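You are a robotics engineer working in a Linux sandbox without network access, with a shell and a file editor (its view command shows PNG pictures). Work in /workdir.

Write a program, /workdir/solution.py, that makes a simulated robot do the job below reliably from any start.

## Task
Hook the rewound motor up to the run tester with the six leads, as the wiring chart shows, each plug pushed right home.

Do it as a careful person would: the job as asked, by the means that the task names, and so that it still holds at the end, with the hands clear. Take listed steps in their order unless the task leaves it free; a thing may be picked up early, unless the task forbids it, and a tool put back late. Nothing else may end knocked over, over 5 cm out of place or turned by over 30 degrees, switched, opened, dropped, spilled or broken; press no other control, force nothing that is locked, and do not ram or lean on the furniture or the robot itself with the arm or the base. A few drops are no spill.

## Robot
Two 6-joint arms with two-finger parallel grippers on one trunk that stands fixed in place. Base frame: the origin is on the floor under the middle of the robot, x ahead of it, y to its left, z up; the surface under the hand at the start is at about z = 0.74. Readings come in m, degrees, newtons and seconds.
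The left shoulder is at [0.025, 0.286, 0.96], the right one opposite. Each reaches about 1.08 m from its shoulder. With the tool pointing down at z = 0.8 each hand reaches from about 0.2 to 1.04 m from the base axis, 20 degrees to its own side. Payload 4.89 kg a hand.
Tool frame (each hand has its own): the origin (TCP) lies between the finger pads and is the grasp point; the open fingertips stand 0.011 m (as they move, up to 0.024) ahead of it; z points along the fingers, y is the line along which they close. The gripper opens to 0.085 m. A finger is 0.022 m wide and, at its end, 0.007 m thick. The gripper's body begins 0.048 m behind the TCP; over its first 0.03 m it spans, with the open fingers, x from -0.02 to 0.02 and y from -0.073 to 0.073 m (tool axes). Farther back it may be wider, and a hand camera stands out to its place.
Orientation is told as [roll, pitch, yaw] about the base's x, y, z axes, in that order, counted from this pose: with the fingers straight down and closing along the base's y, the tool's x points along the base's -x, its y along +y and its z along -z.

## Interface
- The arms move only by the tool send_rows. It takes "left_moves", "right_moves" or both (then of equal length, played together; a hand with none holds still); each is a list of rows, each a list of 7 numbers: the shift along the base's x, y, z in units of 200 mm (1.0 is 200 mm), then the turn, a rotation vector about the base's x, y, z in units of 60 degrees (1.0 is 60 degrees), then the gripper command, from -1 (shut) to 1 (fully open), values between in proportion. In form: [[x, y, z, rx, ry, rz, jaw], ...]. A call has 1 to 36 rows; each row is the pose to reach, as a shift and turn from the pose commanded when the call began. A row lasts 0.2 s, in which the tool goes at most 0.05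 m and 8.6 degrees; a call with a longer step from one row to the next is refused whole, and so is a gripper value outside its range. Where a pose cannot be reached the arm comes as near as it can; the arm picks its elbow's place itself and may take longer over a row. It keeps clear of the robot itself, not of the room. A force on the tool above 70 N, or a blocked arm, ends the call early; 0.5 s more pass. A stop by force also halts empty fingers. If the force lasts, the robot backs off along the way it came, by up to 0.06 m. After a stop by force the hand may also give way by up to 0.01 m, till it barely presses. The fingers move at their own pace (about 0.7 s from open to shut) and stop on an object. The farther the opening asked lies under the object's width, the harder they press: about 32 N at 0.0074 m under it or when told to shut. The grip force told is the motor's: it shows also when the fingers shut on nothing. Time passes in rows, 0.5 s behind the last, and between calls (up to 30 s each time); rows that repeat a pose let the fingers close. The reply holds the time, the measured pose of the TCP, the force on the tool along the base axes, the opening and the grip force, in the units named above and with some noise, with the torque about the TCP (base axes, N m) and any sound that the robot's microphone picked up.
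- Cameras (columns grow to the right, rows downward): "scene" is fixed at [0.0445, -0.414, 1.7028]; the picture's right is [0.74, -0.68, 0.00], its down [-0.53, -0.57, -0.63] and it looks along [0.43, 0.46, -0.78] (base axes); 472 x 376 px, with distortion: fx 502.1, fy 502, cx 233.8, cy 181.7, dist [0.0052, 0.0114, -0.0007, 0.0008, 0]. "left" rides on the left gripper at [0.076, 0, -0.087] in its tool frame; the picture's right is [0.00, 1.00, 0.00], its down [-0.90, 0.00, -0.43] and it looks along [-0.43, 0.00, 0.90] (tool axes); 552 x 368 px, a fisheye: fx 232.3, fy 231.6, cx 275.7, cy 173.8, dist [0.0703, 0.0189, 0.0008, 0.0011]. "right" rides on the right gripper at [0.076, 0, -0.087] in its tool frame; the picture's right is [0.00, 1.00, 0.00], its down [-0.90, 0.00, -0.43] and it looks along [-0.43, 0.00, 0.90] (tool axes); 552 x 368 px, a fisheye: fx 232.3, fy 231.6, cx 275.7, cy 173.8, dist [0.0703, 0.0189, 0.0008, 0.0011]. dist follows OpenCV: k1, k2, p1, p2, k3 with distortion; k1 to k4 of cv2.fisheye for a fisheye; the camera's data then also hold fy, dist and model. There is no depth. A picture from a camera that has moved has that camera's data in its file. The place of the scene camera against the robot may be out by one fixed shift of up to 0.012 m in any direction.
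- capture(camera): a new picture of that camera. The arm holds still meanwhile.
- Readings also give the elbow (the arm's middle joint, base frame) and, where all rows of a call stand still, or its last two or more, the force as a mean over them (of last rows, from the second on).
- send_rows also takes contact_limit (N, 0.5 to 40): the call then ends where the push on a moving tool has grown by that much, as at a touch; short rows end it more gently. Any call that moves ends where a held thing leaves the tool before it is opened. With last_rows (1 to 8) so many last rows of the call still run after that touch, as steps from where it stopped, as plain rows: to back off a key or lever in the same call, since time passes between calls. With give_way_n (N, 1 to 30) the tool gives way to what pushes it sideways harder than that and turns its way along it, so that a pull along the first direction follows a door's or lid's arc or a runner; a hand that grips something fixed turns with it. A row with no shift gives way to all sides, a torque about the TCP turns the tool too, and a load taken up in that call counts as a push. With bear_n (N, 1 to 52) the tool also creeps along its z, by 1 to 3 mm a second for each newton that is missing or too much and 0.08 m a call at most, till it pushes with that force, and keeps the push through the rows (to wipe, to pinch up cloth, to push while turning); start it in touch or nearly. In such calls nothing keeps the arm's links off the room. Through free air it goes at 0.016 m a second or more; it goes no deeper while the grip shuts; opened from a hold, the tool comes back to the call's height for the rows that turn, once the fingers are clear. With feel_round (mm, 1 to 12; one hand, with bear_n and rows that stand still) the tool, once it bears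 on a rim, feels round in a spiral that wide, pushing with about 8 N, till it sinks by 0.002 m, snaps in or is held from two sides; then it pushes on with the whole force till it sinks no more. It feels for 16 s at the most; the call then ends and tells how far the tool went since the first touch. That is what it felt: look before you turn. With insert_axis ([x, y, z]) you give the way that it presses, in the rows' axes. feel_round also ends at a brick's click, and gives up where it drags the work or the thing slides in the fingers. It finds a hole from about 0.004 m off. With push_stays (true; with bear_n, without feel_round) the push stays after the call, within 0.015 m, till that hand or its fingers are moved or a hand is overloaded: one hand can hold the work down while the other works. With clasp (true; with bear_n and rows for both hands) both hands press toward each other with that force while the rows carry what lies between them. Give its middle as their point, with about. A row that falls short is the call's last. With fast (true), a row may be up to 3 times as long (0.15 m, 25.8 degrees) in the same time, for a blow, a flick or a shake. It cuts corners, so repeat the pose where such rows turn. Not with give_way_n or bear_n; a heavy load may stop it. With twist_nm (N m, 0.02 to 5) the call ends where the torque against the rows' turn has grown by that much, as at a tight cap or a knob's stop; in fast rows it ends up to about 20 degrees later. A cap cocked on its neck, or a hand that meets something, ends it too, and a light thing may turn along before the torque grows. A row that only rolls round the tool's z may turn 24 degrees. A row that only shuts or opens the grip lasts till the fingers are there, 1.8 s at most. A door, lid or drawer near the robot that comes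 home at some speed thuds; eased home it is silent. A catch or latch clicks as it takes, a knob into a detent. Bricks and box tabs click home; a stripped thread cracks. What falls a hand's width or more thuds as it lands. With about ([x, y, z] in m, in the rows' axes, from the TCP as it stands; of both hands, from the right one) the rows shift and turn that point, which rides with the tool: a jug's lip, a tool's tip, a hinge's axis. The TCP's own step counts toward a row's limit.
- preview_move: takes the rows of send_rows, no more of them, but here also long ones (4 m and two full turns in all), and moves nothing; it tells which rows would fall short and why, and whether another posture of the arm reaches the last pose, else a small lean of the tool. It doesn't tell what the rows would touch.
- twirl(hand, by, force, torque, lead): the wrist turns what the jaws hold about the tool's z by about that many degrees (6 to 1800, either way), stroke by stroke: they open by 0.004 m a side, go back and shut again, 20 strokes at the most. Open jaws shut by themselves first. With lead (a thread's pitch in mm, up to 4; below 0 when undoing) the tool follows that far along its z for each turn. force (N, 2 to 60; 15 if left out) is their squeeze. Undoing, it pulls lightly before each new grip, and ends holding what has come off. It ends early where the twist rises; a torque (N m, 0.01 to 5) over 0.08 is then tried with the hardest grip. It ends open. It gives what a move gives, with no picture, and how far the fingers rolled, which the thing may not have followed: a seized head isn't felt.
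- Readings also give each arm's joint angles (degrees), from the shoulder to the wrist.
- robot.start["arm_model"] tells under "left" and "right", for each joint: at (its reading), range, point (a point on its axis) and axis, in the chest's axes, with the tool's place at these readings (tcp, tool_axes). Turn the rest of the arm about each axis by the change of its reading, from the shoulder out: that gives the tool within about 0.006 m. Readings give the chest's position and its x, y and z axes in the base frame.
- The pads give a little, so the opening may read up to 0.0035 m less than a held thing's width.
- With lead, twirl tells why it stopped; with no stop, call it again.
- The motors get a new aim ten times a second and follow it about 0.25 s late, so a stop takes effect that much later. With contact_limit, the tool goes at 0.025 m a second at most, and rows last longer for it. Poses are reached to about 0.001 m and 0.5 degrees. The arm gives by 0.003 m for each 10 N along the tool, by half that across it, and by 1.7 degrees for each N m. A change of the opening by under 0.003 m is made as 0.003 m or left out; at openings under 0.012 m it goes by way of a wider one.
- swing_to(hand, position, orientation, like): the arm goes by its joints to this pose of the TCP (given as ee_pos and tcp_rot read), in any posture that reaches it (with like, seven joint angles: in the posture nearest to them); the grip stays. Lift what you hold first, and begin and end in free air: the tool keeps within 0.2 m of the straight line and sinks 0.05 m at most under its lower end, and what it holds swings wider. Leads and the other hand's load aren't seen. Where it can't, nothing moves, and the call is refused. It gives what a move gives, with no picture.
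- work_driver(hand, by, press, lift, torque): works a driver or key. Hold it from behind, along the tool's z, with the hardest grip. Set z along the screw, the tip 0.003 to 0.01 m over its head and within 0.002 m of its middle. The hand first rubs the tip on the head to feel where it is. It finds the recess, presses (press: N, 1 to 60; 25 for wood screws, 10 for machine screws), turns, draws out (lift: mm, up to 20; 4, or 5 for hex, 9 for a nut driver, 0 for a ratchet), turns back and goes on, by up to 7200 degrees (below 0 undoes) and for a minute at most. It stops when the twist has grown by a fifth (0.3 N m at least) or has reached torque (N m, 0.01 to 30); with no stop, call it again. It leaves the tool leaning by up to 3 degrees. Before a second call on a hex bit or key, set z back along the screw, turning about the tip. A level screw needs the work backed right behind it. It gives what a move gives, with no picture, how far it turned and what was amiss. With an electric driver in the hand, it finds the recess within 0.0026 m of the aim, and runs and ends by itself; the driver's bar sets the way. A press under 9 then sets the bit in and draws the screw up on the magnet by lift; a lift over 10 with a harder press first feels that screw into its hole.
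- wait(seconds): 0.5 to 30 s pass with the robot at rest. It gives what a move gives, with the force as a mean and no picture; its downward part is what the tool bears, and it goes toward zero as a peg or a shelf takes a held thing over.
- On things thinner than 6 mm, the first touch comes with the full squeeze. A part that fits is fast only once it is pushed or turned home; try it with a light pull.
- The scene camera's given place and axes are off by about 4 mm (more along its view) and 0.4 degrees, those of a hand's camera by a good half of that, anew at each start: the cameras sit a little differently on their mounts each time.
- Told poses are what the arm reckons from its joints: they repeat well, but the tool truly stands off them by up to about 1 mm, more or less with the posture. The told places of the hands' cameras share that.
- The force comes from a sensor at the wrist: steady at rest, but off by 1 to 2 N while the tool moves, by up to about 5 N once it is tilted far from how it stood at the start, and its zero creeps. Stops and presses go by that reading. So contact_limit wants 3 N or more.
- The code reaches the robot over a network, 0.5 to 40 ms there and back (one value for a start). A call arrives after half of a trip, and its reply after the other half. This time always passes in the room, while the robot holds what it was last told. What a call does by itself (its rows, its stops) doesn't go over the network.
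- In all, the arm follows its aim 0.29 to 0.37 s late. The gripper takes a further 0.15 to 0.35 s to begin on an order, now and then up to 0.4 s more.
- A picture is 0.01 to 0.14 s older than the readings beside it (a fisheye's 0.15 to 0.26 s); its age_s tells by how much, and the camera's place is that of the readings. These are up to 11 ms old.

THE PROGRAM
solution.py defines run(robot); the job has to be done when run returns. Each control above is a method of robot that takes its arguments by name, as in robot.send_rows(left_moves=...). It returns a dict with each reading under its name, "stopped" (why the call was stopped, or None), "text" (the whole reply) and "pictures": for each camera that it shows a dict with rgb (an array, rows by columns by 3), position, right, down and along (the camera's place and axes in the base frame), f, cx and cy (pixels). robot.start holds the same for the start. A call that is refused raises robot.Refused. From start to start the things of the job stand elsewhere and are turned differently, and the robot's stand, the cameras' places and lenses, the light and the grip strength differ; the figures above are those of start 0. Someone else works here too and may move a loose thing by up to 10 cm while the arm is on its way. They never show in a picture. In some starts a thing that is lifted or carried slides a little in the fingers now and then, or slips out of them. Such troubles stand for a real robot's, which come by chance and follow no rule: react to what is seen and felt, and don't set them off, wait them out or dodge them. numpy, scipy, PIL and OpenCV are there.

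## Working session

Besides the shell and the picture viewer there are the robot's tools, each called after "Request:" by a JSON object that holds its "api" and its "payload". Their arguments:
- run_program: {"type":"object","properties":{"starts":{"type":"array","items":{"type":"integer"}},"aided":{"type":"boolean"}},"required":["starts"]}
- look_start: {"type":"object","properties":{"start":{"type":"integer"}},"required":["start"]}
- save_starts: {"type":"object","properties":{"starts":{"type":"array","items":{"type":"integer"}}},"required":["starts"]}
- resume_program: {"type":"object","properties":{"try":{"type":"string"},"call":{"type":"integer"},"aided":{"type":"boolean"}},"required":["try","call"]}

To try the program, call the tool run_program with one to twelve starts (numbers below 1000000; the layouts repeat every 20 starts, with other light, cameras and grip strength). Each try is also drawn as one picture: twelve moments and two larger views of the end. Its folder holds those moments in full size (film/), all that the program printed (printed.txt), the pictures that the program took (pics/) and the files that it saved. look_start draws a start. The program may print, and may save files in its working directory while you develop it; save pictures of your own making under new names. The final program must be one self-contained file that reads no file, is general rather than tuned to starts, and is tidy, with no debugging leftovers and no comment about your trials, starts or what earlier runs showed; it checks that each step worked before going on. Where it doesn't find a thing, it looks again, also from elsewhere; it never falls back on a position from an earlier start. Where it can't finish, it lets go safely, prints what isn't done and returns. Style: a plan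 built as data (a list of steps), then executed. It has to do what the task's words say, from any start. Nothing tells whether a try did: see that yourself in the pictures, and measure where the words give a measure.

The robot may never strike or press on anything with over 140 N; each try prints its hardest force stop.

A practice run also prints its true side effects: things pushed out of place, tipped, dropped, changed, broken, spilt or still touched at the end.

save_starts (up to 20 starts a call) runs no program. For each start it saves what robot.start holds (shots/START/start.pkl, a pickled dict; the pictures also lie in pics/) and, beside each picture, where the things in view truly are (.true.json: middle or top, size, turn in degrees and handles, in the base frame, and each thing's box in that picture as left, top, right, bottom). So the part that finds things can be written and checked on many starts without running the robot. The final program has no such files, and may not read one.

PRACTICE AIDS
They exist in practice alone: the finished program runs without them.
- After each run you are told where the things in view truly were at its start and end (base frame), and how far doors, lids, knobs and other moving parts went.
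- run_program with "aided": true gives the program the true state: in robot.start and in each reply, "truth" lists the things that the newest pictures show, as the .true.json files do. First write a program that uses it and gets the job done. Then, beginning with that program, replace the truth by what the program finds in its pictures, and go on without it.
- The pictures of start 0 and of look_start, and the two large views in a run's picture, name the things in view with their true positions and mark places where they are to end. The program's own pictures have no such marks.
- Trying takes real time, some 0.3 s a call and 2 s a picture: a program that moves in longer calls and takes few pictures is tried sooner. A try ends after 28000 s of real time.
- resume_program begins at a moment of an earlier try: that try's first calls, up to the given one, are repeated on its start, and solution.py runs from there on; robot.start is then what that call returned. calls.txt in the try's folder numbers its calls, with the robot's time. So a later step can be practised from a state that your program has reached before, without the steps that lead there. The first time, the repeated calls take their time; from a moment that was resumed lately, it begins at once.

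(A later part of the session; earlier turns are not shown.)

View /workdir/tmp/lay.png

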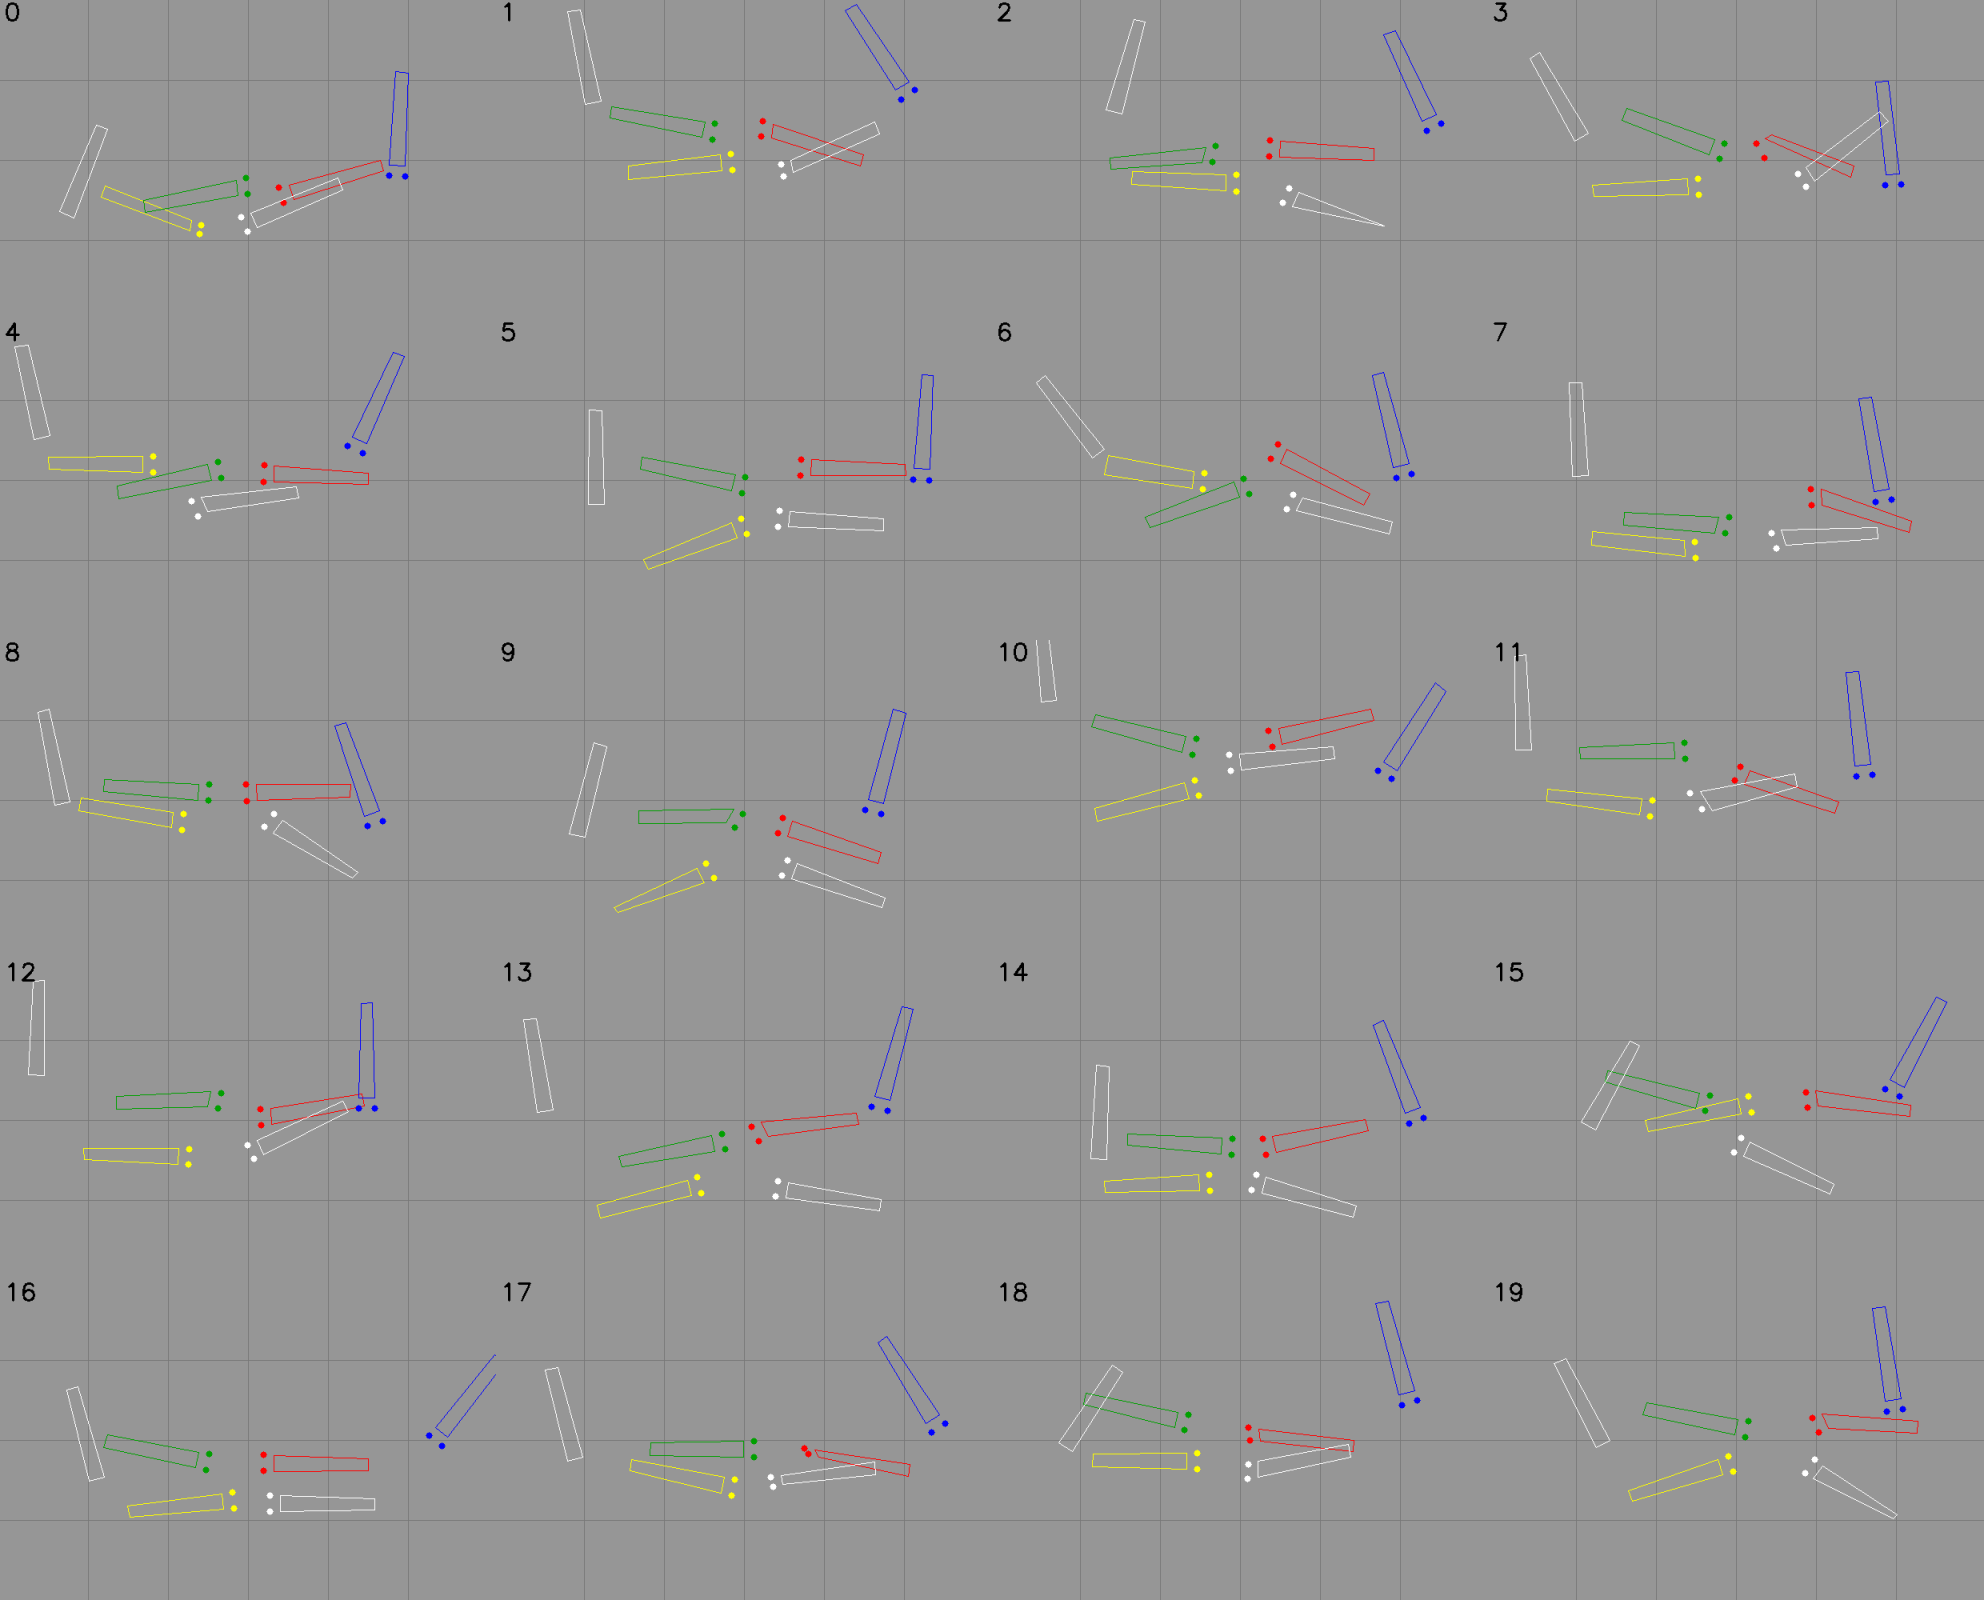

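```bash
cd /workdir; mkdir -p dev; cat > dev/base.py <<'E'
import time, pickle
import numpy as np, cv2
from scipy.spatial.transform import Rotation as Rot
R0=np.diag([-1.,1,-1])
def Rof(rpy): return Rot.from_euler('xyz',rpy,degrees=True).as_matrix()@R0
def rpyof(R): return Rot.from_matrix(R@R0).as_euler('xyz',degrees=True)
def rotv(v): return Rot.from_rotvec(np.asarray(v,float),degrees=True).as_matrix()
def frame(z,x):
    z=np.asarray(z,float);z=z/np.linalg.norm(z);x=np.asarray(x,float);x=x-z*(x@z);x/=np.linalg.norm(x)
    return np.column_stack([x,np.cross(z,x),z])
class Bot:
    def __init__(s,robot):
        s.r=robot; s.last=robot.start; s.jaw={h:(1. if robot.start[h+'_opening']>.08 else (-1 if robot.start[h+'_finger_force']>10 else robot.start[h+'_opening']/.0425-1)) for h in('left','right')}; s.t0=time.time(); s.n=0
    def pose(s,h): return np.array(s.last[h+'_ee_pos']),Rof(s.last[h+'_tcp_rot'])
    def note(s,r,tag,h=None):
        s.last={**s.last,**r}
        x=''
        for h in ([h] if h else ['left','right']):
            x+=f" {h} p={s.last[h+'_ee_pos']} r={s.last[h+'_tcp_rot']} F={s.last[h+'_ft_force']} M={s.last[h+'_moment']} o={s.last[h+'_opening']} g={s.last[h+'_finger_force']} q={s.last[h+'_joint angles']}"
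        extra=[l for l in r['text'].split('\n') if not l.startswith(('left_','right_','chest','t:'))]
        print(f"[{time.time()-s.t0:.0f}s t={r.get('t')}] {tag}{x} stop={r.get('stopped')} pics={list(r.get('pictures',{}))} {extra}",flush=True)
        return r
    def rows(s,h,p,R,jaw=None,v=.045,w=8.,n=None):
        p0,Ra=s.pose(h)
        if p is None:p=p0
        if R is None:R=Ra
        if jaw is not None:s.jaw[h]=jaw
        d=np.asarray(p)-p0; rv=Rot.from_matrix(R@Ra.T).as_rotvec(degrees=True)
        n=n or int(max(1,np.ceil(np.linalg.norm(d)/v),np.ceil(np.linalg.norm(rv)/w)))
        return [[*(d*k/n/.2),*(rv*k/n/60),s.jaw[h]] for k in range(1,n+1)]
    def go(s,h,p=None,R=None,jaw=None,v=.045,w=8.,hold=0,n=None,**kw):
        rows=s.rows(h,p,R,jaw,v,w,n); rows+= [rows[-1]]*hold
        return s.note(s.r.send_rows(**{h+'_moves':[[float(x) for x in r] for r in rows]},**kw),f'go{len(rows)}',h)
    def go2(s,L,Rr):
        n=max(len(s.rows('left',*L)),len(s.rows('right',*Rr)))
        return s.note(s.r.send_rows(left_moves=[[float(x) for x in r] for r in s.rows('left',*L,n=n)],right_moves=[[float(x) for x in r] for r in s.rows('right',*Rr,n=n)]),f'go2 {n}')
    def cap(s,c,name=None):
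        r=s.r.capture(camera=c); pic=r['pictures'][c]
        s.n+=1; name=name or f'{s.n:03d}_{c}'
        print(f"[{time.time()-s.t0:.0f}s t={r.get('t')}] cap {name} keys={len(r)}",flush=True)
        pickle.dump(dict(pic=pic,last={k:v for k,v in {**s.last,**r}.items() if k!='pictures'}),open(f'c_{name}.pkl','wb'))
        return pic
E
cat > dev/cam.py <<'E'
import numpy as np,cv2,pickle,json
def axes(p): return np.column_stack([p['right'],p['down'],p['along']])
def proj(p,X):
    X=(np.atleast_2d(X)-p['position'])@axes(p)
    k=p['dist']
    if p['model']=='fisheye':
        r=np.hypot(X[:,0],X[:,1])+1e-12;t=np.arctan2(r,X[:,2]);d=t*(1+k[0]*t**2+k[1]*t**4+k[2]*t**6+k[3]*t**8)
        return np.column_stack([p['cx']+p['f']*d*X[:,0]/r,p['cy']+p['fy']*d*X[:,1]/r])
    K=np.array([[p['f'],0,p['cx']],[0,p['fy'],p['cy']],[0,0,1]])
    return cv2.projectPoints(X,np.zeros(3),np.zeros(3),K,np.array(k))[0][:,0]
def ray(p,uv):
    uv=np.atleast_2d(np.array(uv,float));k=p['dist']
    if p['model']=='fisheye':
        x=(uv[:,0]-p['cx'])/p['f'];y=(uv[:,1]-p['cy'])/p['fy'];d=np.hypot(x,y)+1e-12;t=d.copy()
        for _ in range(20): t=d/(1+k[0]*t**2+k[1]*t**4+k[2]*t**6+k[3]*t**8)
        v=np.column_stack([np.sin(t)*x/d,np.sin(t)*y/d,np.cos(t)])
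    else:
        K=np.array([[p['f'],0,p['cx']],[0,p['fy'],p['cy']],[0,0,1]])
        n=cv2.undistortPoints(uv[:,None],K,np.array(k))[:,0];v=np.column_stack([n,np.ones(len(n))]);v/=np.linalg.norm(v,axis=1)[:,None]
    return v@axes(p).T
def onz(p,uv,z):
    v=ray(p,uv);return p['position']+v*((z-p['position'][2])/v[:,2])[:,None]
def tri(ps,uvs):
    A=0;b=0
    for p,uv in zip(ps,uvs):
        v=ray(p,uv)[0];M=np.eye(3)-np.outer(v,v);A=A+M;b=b+M@p['position']
    return np.linalg.solve(A,b)
def ortho(p,o,u,v,w,h,res):
    a,b=np.meshgrid((np.arange(w)-w/2)*res,(np.arange(h)-h/2)*res)
    X=np.array(o)+a.reshape(-1,1)*np.array(u)+b.reshape(-1,1)*np.array(v)
    uv=proj(p,X).astype(np.float32).reshape(h,w,2)
    return cv2.remap(p['rgb'],uv[...,0],uv[...,1],cv2.INTER_CUBIC)
E
python3 -c "
import sys;sys.path.insert(0,'dev')
from cam import *
d=pickle.load(open('shots/0/start.pkl','rb'))['pictures']
s,l=d['scene'],d['left']
print('U',tri([s,l],[(198,134),(340,126)]))
print('E',tri([s,l],[(214,125),(333,163)]))
print('tester FL bottom',onz(s,(250,235),.74),'FR bottom',onz(s,(341,286),.74))
print('chart feet',onz(s,(262,138),.74),onz(s,(368,208),.74))
"
cat > dev/e1.py <<'E'
def run(robot):
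    b=Bot(robot)
    print(robot.start.get('truth'))
    b.go2(([.60,.15,1.0],Rof([0,0,0])),([.45,-.15,.95],Rof([0,0,0])))
    b.cap('left');b.cap('right')
    b.go2(([.57,.12,.96],Rof([0,0,0])),([.47,-.15,.83],Rof([0,-20,0])))
    b.cap('left');b.cap('right');b.cap('scene')
    b.go2(([.59,.15,.95],Rof([0,25,0])),([.42,-.08,.80],Rof([0,0,0])))
    b.cap('left');b.cap('right')
    b.go2(([.45,.15,1.0],Rof([0,0,0]),-1),([.46,-.39,.80],Rof([0,25,0]),-.3))
    b.cap('left');b.cap('right')
    print(b.last['text'])
    r=robot.preview_move(left_moves=[[0,0,0,0,0,2.9,1]]);print(r)
E
cat dev/base.py dev/e1.py > solution.py
```

```text
U [0.52640455 0.23327373 0.88296659]
E [0.57329756 0.2297128  0.8832073 ]
tester FL bottom [[0.49290753 0.02037109 0.74      ]] FR bottom [[ 0.54626904 -0.20161022  0.74      ]]
chart feet [[0.72703288 0.21937654 0.74      ]] [[ 0.75073779 -0.1134249   0.74      ]]
```

```bash
cd /workdir; cat > dev/e1.py <<'E'
def run(robot):
    b=Bot(robot)
    b.go2(([.58,.19,1.0],Rof([0,0,0])),([.42,-.15,.95],Rof([0,0,0])))
    b.cap('left');b.cap('right')
    b.go2(([.56,.19,.93],Rof([0,0,0])),([.46,-.12,.82],Rof([0,-20,13])))
    b.cap('left');b.cap('right');b.cap('scene')
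    b.go2(([.53,.19,.93],Rof([0,25,0])),([.42,-.08,.79],Rof([0,-10,13])))
    b.cap('left');b.cap('right')
    b.go2(([.40,.15,1.0],Rof([0,0,0]),-1),([.46,-.372,.79],Rof([0,25,0]),-.3))
    b.cap('left');b.cap('right')
    print(b.last['text'])
    r=robot.preview_move(left_moves=[[0,0,0,0,0,2.9,1]]);print(r)
E
cat dev/base.py dev/e1.py > solution.py
```

```text
(no output)
```

Request:
{"api": "run_program", "payload": {"starts": [0]}}

```text
start 0: the program ran to its end; ended at 8 s after 14 calls; force stops 0; side effects: none; picture: runs/002_start0/film.png
truly, at the start (base frame, m): red lead middle [0.454, -0.227, 0.743]; red plug middle [0.393, -0.089, 0.746], turned 16.0 degrees; red plug middle [0.431, -0.077, 0.746], turned -165.0 degrees; yellow lead middle [0.382, 0.259, 0.743]; yellow plug middle [0.337, 0.118, 0.746], turned 34.0 degrees; yellow plug middle [0.316, 0.122, 0.746], turned 164.0 degrees; blue lead middle [0.61, -0.378, 0.742]; blue plug middle [0.46, -0.392, 0.746], turned -93.0 degrees; blue plug middle [0.461, -0.352, 0.746], turned 89.0 degrees; green lead middle [0.406, 0.149, 0.743]; green plug middle [0.455, 0.005, 0.746], turned 10.0 degrees; green plug middle [0.416, 0.001, 0.746], turned 9.0 degrees; white lead middle [0.399, -0.128, 0.742]; white plug middle [0.322, 0.002, 0.746], turned -157.0 degrees; white plug middle [0.358, 0.018, 0.746], turned 25.0 degrees; white lead middle [0.478, 0.408, 0.742]
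truly, at the end (base frame, m): red lead middle [0.454, -0.227, 0.743]; red plug middle [0.393, -0.089, 0.746], turned 16.0 degrees; red plug middle [0.431, -0.077, 0.746], turned -165.0 degrees; yellow lead middle [0.382, 0.259, 0.743]; yellow plug middle [0.337, 0.118, 0.746], turned 34.0 degrees; yellow plug middle [0.316, 0.122, 0.746], turned 164.0 degrees; blue lead middle [0.61, -0.378, 0.742]; blue plug middle [0.46, -0.392, 0.746], turned -93.0 degrees; blue plug middle [0.461, -0.352, 0.746], turned 89.0 degrees; green lead middle [0.406, 0.149, 0.743]; green plug middle [0.455, 0.005, 0.746], turned 10.0 degrees; green plug middle [0.416, 0.001, 0.746], turned 9.0 degrees; white lead middle [0.399, -0.128, 0.742]; white plug middle [0.322, 0.002, 0.746], turned -157.0 degrees; white plug middle [0.358, 0.018, 0.746], turned 25.0 degrees; white lead middle [0.478, 0.408, 0.742]
allow a turn about the tool's z of: [180.0, -160.0]", "right joints allow a turn about the tool's z of: [160.0, -180.0]"]
[4s t=None] cap 003_left keys=4
[4s t=None] cap 004_right keys=4
[5s t=None] cap 005_scene keys=4
[6s t=5.1] go2 4 left p=[0.5299, 0.1894, 0.9308] r=[0.0, 24.8, 0.0] F=[1.2, 0.1, 0.5] M=[0.0, 0.14, -0.02] o=0.0852 g=0.1 q=[9.4, 21.3, 0.0, 93.5, 90.3, 86.1, 8.6] right p=[0.4202, -0.0801, 0.7893] r=[0.0, -10.3, 13.0] F=[0.1, 0.3, -0.1] M=[-0.04, 0.02, 0.0] o=0.0852 g=0.1 q=[29.1, 21.3, 0.0, 130.5, 161.7, 92.9, 15.8] stop=None pics=[] ["left joints allow a turn about the tool's z of: [180.0, -160.0]", "right joints allow a turn about the tool's z of: [160.0, -190.0]"]
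[6s t=None] cap 006_left keys=4
[7s t=None] cap 007_right keys=4
[8s t=7.5] go2 7 left p=[0.4003, 0.1501, 0.9994] r=[-0.1, 0.1, 0.1] F=[0.5, 0.2, -0.4] M=[-0.03, 0.07, 0.01] o=0.0 g=25.5 q=[20.4, -7.2, 0.0, 118.1, 110.9, 89.8, 20.5] right p=[0.4598, -0.3726, 0.7901] r=[0.2, 25.0, 0.0] F=[1.1, -0.5, 0.0] M=[0.06, 0.11, -0.03] o=0.03 g=0.0 q=[-10.1, 20.7, 0.0, 120.7, 116.7, 94.0, -9.1] stop=None pics=[] ["left joints allow a turn about the tool's z of: [190.0, -150.0]", "right joints allow a turn about the tool's z of: [180.0, -160.0]"]
[8s t=None] cap 008_left keys=4
[9s t=None] cap 009_right keys=4
t: 7.5
left_ee_pos: [0.4003, 0.1501, 0.9994]
left_tcp_rot: [-0.1, 0.1, 0.1]
left_ft_force: [0.5, 0.2, -0.4]
left_moment: [-0.03, 0.07, 0.01]
left_opening: 0.0
left_finger_force: 25.5
left_joint angles: [20.4, -7.2, 0.0, 118.1, 110.9, 89.8, 20.5]
left_elbow: [0.0081, 0.432, 1.3821]
right_ee_pos: [0.4598, -0.3726, 0.7901]
right_tcp_rot: [0.2, 25.0, 0.0]
right_ft_force: [1.1, -0.5, 0.0]
right_moment: [0.06, 0.11, -0.03]
right_opening: 0.03
right_finger_force: 0.0
right_joint angles: [-10.1, 20.7, 0.0, 120.7, 116.7, 94.0, -9.1]
right_elbow: [0.209, -0.4391, 1.358]
left joints allow a turn about the tool's z of: [190.0, -150.0]
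right joints allow a turn about the tool's z of: [180.0, -160.0]
chest position: [-0.0002, -0.0001, 0.9598]
chest axes: [[1.0, 0.0, -0.0001], [0.0, 1.0, 0.0], [0.0001, 0.0, 1.0]]
{'stopped': None, 'text': 'left hand would fall short: row 1 (row 1: joint 6 at its end (1 is at the shoulder); short by 0.002 m and 18.0 degrees; another posture of the arm reaches the last pose)', 'left hand would fall short': 'row 1 (row 1: joint 6 at its end (1 is at the shoulder); short by 0.002 m and 18.0 degrees; another posture of the arm reaches the last pose)', 'pictures': {}}
```

```bash
cd /workdir; ls runs/002_start0 runs/002_start0/*/; cat runs/002_start0/calls.txt; cut -c1-200 runs/002_start0/printed.txt | head -20; cat > dev/mont.py <<'E'
import sys,pickle,cv2,numpy as np
out=sys.argv[1];cols=int(sys.argv[2]);sc=float(sys.argv[3]);ims=[]
for f in sys.argv[4:]:
    im=pickle.load(open(f,'rb'))['pic']['rgb'][:,:,::-1].copy() if f.endswith('pkl') else cv2.imread(f)
    c=np.zeros((376,552,3),np.uint8)
    k=min(1,376/im.shape[0],552/im.shape[1])
    if k<1: im=cv2.resize(im,None,fx=k,fy=k,interpolation=cv2.INTER_AREA)
    c[:im.shape[0],:im.shape[1]]=im[:376,:552]
    c=cv2.resize(c,None,fx=sc,fy=sc,interpolation=cv2.INTER_CUBIC)
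    cv2.putText(c,f.split('/')[-1][:-4],(5,18),0,.55,(255,0,255),2);ims.append(c)
while len(ims)%cols: ims.append(ims[0]*0)
cv2.imwrite(out,np.vstack([np.hstack(ims[i:i+cols]) for i in range(0,len(ims),cols)]))
E
R=runs/002_start0; python3 dev/mont.py tmp/m.png 2 1.7 $R/c_00{1,2,3,4}*.pkl;  python3 dev/mont.py tmp/m2.png 2 1.7 $R/c_00{6,7,8,9}*.pkl
```

```text
runs/002_start0:
c_001_left.pkl
c_002_right.pkl
c_003_left.pkl
c_004_right.pkl
c_005_scene.pkl
c_006_left.pkl
c_007_right.pkl
c_008_left.pkl
c_009_right.pkl
calls.txt
film
film.png
pics
printed.txt
solution.py

runs/002_start0/film/:
00_0s.png
01_0s.png
02_0s.png
03_4s.png
04_4s.png
05_4s.png
06_4s.png
07_4s.png
08_4s.png
09_8s.png
10_8s.png
11_8s.png

runs/002_start0/pics/:
000_left.json
000_left.png
000_right.json
000_right.png
000_scene.json
000_scene.png
002_left.json
002_left.png
003_right.json
003_right.png
005_left.json
005_left.png
006_right.json
006_right.png
007_scene.json
007_scene.png
009_left.json
009_left.png
010_right.json
010_right.png
012_left.json
012_left.png
013_right.json
013_right.png
1 1.9 s send_rows
2 2.0 s capture
3 2.0 s capture
4 3.5 s send_rows
5 3.5 s capture
6 3.6 s capture
7 3.6 s capture
8 5.1 s send_rows
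9 5.2 s capture
10 5.2 s capture
11 7.5 s send_rows
12 7.5 s capture
13 7.6 s capture
14 7.6 s preview_move
[1s t=1.9] go2 6 left p=[0.5801, 0.1901, 0.9995] r=[0.0, 0.1, 0.0] F=[-0.5, 0.2, 0.0] M=[-0.03, -0.08, 0.01] o=0.0852 g=0.1 q=[10.2, 11.5, 0.0, 98.6, 110.1, 90.0, 10.2] right p=[0.4203, -0.1501, 0.949
[2s t=None] cap 001_left keys=4
[3s t=None] cap 002_right keys=4
[4s t=3.5] go2 4 left p=[0.5602, 0.1903, 0.9302] r=[0.0, 0.0, 0.0] F=[0.2, -0.1, 0.3] M=[0.02, 0.02, 0.02] o=0.0852 g=0.2 q=[10.6, 13.2, 0.0, 107.7, 120.9, 90.0, 10.6] right p=[0.4596, -0.1199, 0.821]
[4s t=None] cap 003_left keys=4
[4s t=None] cap 004_right keys=4
[5s t=None] cap 005_scene keys=4
[6s t=5.1] go2 4 left p=[0.5299, 0.1894, 0.9308] r=[0.0, 24.8, 0.0] F=[1.2, 0.1, 0.5] M=[0.0, 0.14, -0.02] o=0.0852 g=0.1 q=[9.4, 21.3, 0.0, 93.5, 90.3, 86.1, 8.6] right p=[0.4202, -0.0801, 0.7893] r=
[6s t=None] cap 006_left keys=4
[7s t=None] cap 007_right keys=4
[8s t=7.5] go2 7 left p=[0.4003, 0.1501, 0.9994] r=[-0.1, 0.1, 0.1] F=[0.5, 0.2, -0.4] M=[-0.03, 0.07, 0.01] o=0.0 g=25.5 q=[20.4, -7.2, 0.0, 118.1, 110.9, 89.8, 20.5] right p=[0.4598, -0.3726, 0.7901
[8s t=None] cap 008_left keys=4
[9s t=None] cap 009_right keys=4
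t: 7.5
left_ee_pos: [0.4003, 0.1501, 0.9994]
left_tcp_rot: [-0.1, 0.1, 0.1]
left_ft_force: [0.5, 0.2, -0.4]
left_moment: [-0.03, 0.07, 0.01]
left_opening: 0.0
left_finger_force: 25.5
```

View /workdir/tmp/m.png

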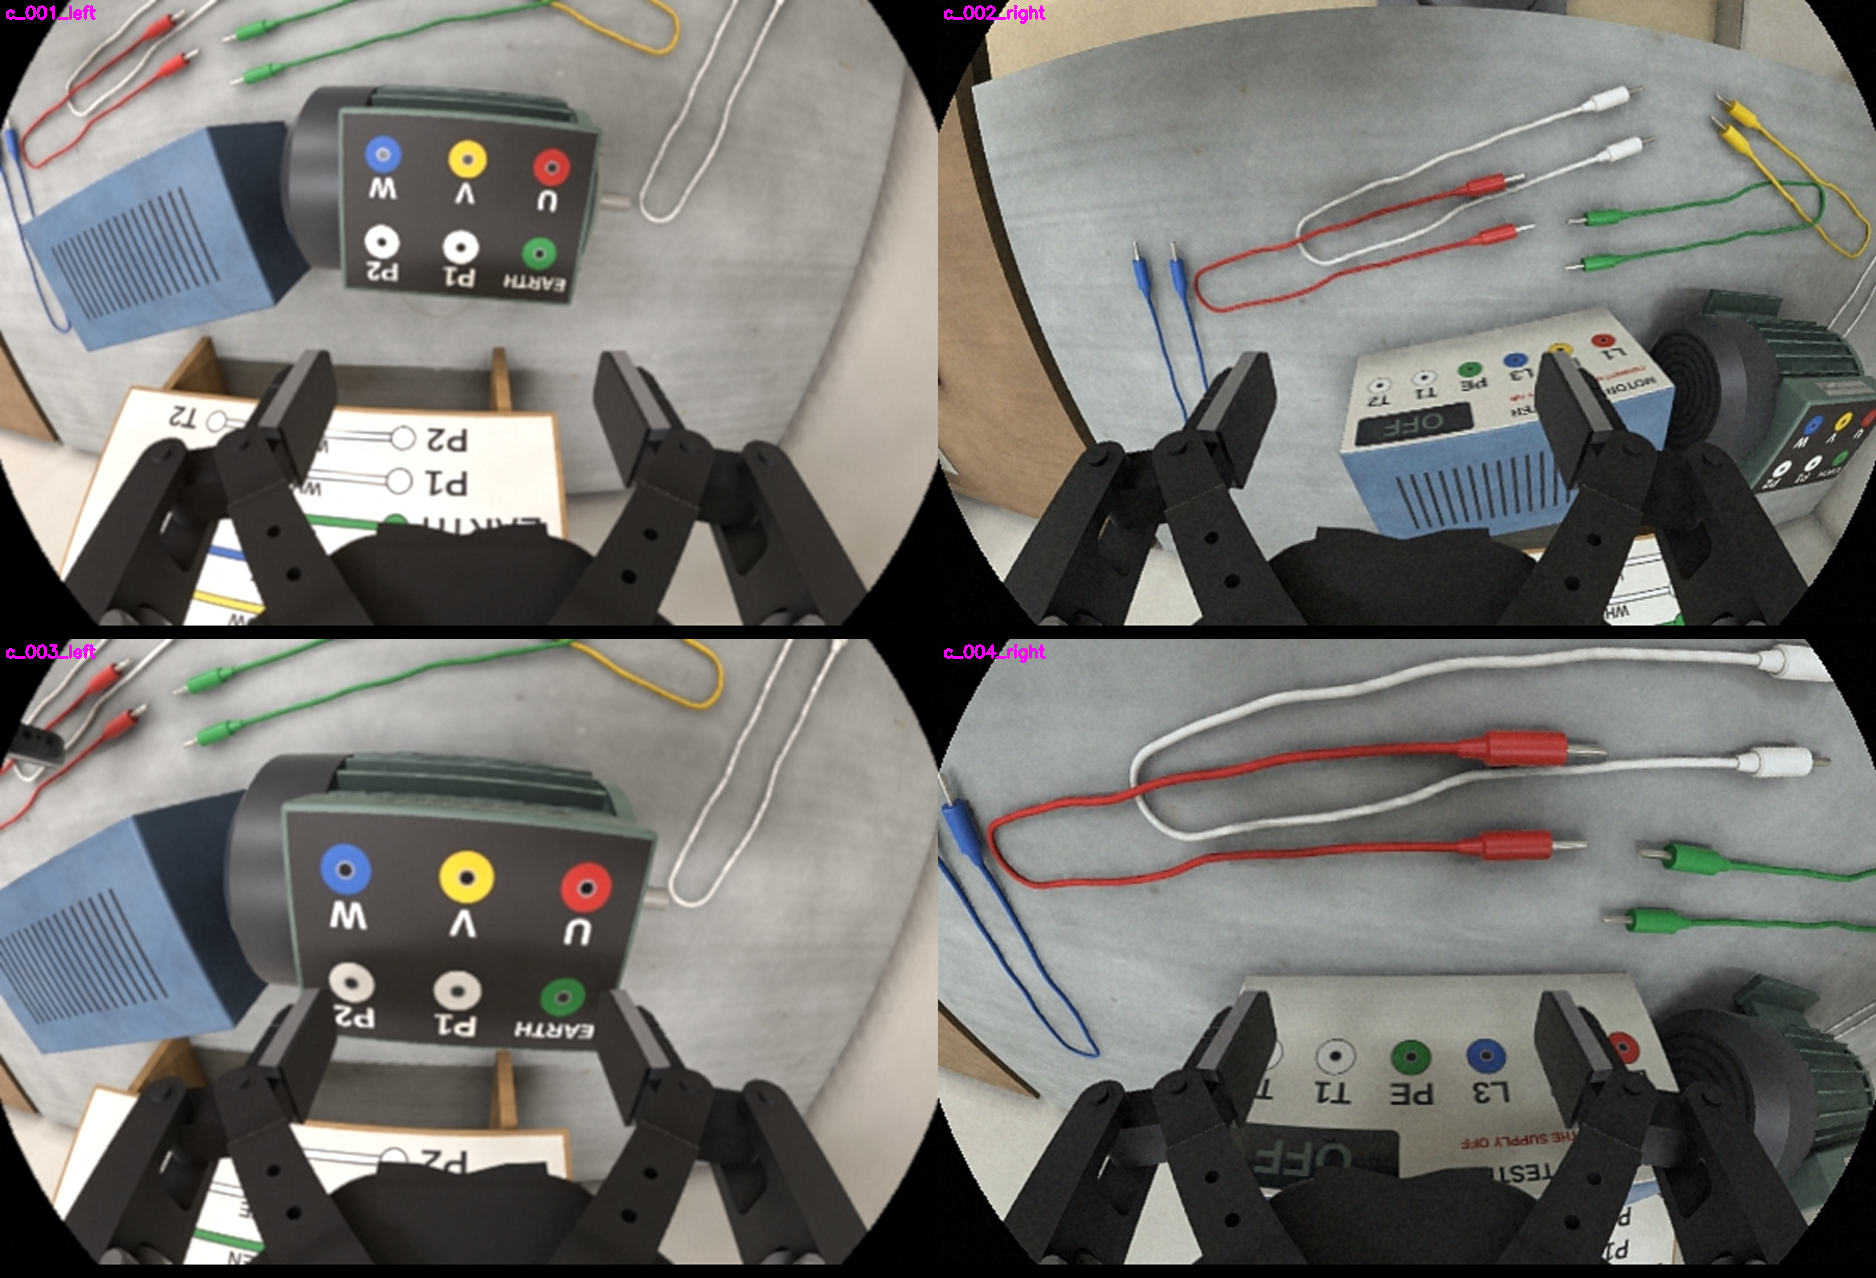

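View /workdir/tmp/m2.png

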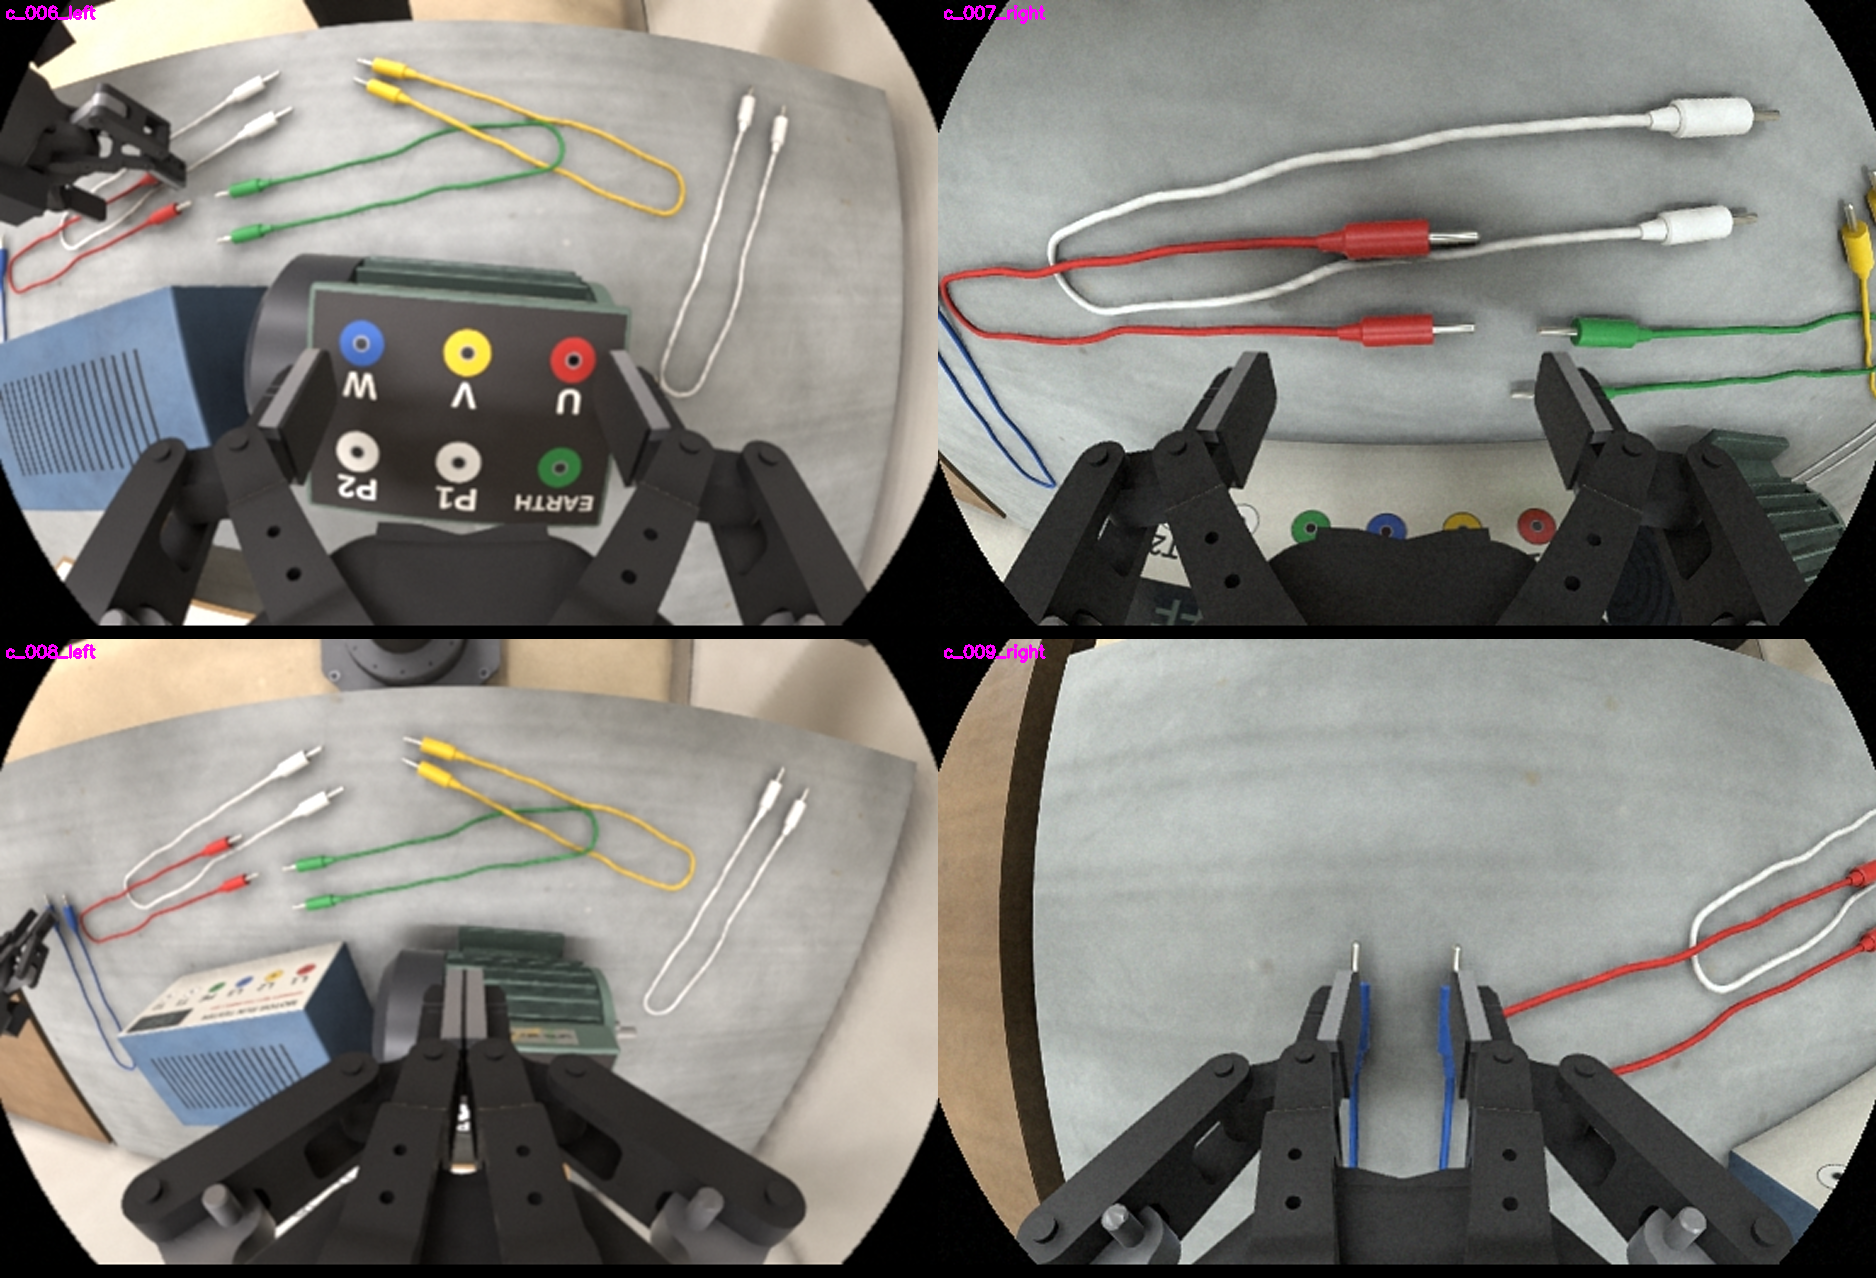

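```bash
cd /workdir; cat > tmp/a.py <<'E'
import sys;sys.path.insert(0,'dev')
from cam import *
np.set_printoptions(precision=4,suppress=True)
L=lambda n:pickle.load(open(f'runs/002_start0/c_{n}.pkl','rb'))['pic']
a,b,c=L('001_left'),L('003_left'),L('006_left')
f=lambda x,y,ox=0,oy=0:((x-ox+.5)/1.7-.5,(y-oy+.5)/1.7-.5)
A=dict(W=(382,154),V=(467,159),U=(551,167),P2=(381,241),P1=(460,247),E=(538,253),c1=(340,109),c2=(601,130),c3=(572,304),c4=(346,288))
B=dict(W=(344,870),V=(466,877),U=(586,887),P2=(351,983),P1=(457,991),E=(562,997),c1=(283,801),c2=(656,832))
C=dict(W=(361,343),V=(467,352),U=(573,359),P2=(356,452),P1=(458,462),E=(559,467),c1=(311,283),c2=(632,308),c3=(602,525),c4=(308,503))
P={}
for k in A:
    ps=[a,c]+([b] if k in B else []);uv=[f(*A[k]),f(*C[k])]+([f(*B[k],0,639)] if k in B else [])
    P[k]=tri(ps,uv);print(k,P[k],[np.round(proj(p,P[k])[0]-u,1) for p,u in zip(ps,uv)])
for i,j in('UV','VW','UE',('V','P1'),('E','P1'),('P1','P2')):print(i,j,np.linalg.norm(P[i]-P[j]))
a,b,c=L('002_right'),L('004_right'),L('007_right')
A=dict(L1=(1602,340),L3=(1516,360),PE=(1470,369),T1=(1425,377),T2=(1380,385),tl=(1674,393),tr=(1340,450),bl=(1620,306),br=(1358,355))
B=dict(L1=(1622,1048),L3=(1485,1055),PE=(1410,1056),T1=(1335,1055),bl=(1628,974),br=(1246,976))
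for k in B:
    P[k]=tri([a,b],[f(*A[k],938),f(*B[k],938,639)]);print(k,P[k])
print(np.linalg.norm(P['L1']-P['T1'])/4)
u=(P['T1']-P['L1']);u[2]=0;u/=np.linalg.norm(u)
o=ortho(a,P['L1']+2.5*.032*u,u,[0,0,-1],900,500,.0003)
m=ortho(L('001_left'),(P['V']+P['P1'])/2,[0,-1,0],[-1,0,0],900,500,.0003)
p=ortho(c,[.41,-.07,.746],[0,-1,0],[-1,0,0],900,500,.0002)
q=ortho(L('009_right'),[.46,-.37,.746],[0,-1,0],[-1,0,0],900,500,.0002)
im=np.vstack([np.hstack([o,m]),np.hstack([p,q])])[:,:,::-1].copy()
cv2.imwrite('tmp/m.png',im)
E
python3 tmp/a.py
```

```text
W [0.5193 0.1471 0.8882] [array([-0.3, -1.3]), array([0.5, 2.4]), array([-0.3, -1. ])]
V [0.5227 0.1891 0.8868] [array([-0.1, -1.3]), array([0.4, 2.5]), array([-0.3, -1.1])]
U [0.5259 0.2313 0.8872] [array([ 0.3, -1.3]), array([0.1, 2.4]), array([-0.4, -0.9])]
P2 [0.5652 0.1434 0.8881] [array([-0.3, -0.7]), array([0.9, 1.8]), array([-0.7, -1. ])]
P1 [0.5692 0.1854 0.8866] [array([-0.1, -0.9]), array([0.4, 2.1]), array([-0.4, -1.1])]
E [0.5721 0.2273 0.8873] [array([ 0.3, -0.9]), array([0.1, 2. ]), array([-0.4, -1. ])]
c1 [0.4953 0.125  0.8829] [array([-1. , -1.8]), array([1.6, 2.3]), array([-0.6, -0. ])]
c2 [0.5059 0.2571 0.8835] [array([ 0.5, -1.6]), array([-0.6,  2.6]), array([ 0.3, -0.6])]
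c3 [0.6114 0.2542 0.8719] [array([ 0.3, -0. ]), array([-0.5,  0. ])]
c4 [0.5963 0.1163 0.8794] [array([-1.5, -0.7]), array([1.9, 1. ])]
U V 0.04229291506606918
V W 0.04214443930872997
U E 0.046389220181555176
V P1 0.046634054402010135
E P1 0.04206554435770899
P1 P2 0.04220688869575733
L1 [0.499  0.0011 0.79  ]
L3 [ 0.5161 -0.0678  0.7891]
PE [ 0.523  -0.1032  0.7897]
T1 [ 0.5295 -0.1377  0.7906]
bl [0.507  0.048  0.7246]
br [ 0.5404 -0.1937  0.7451]
0.03552658189016427
```

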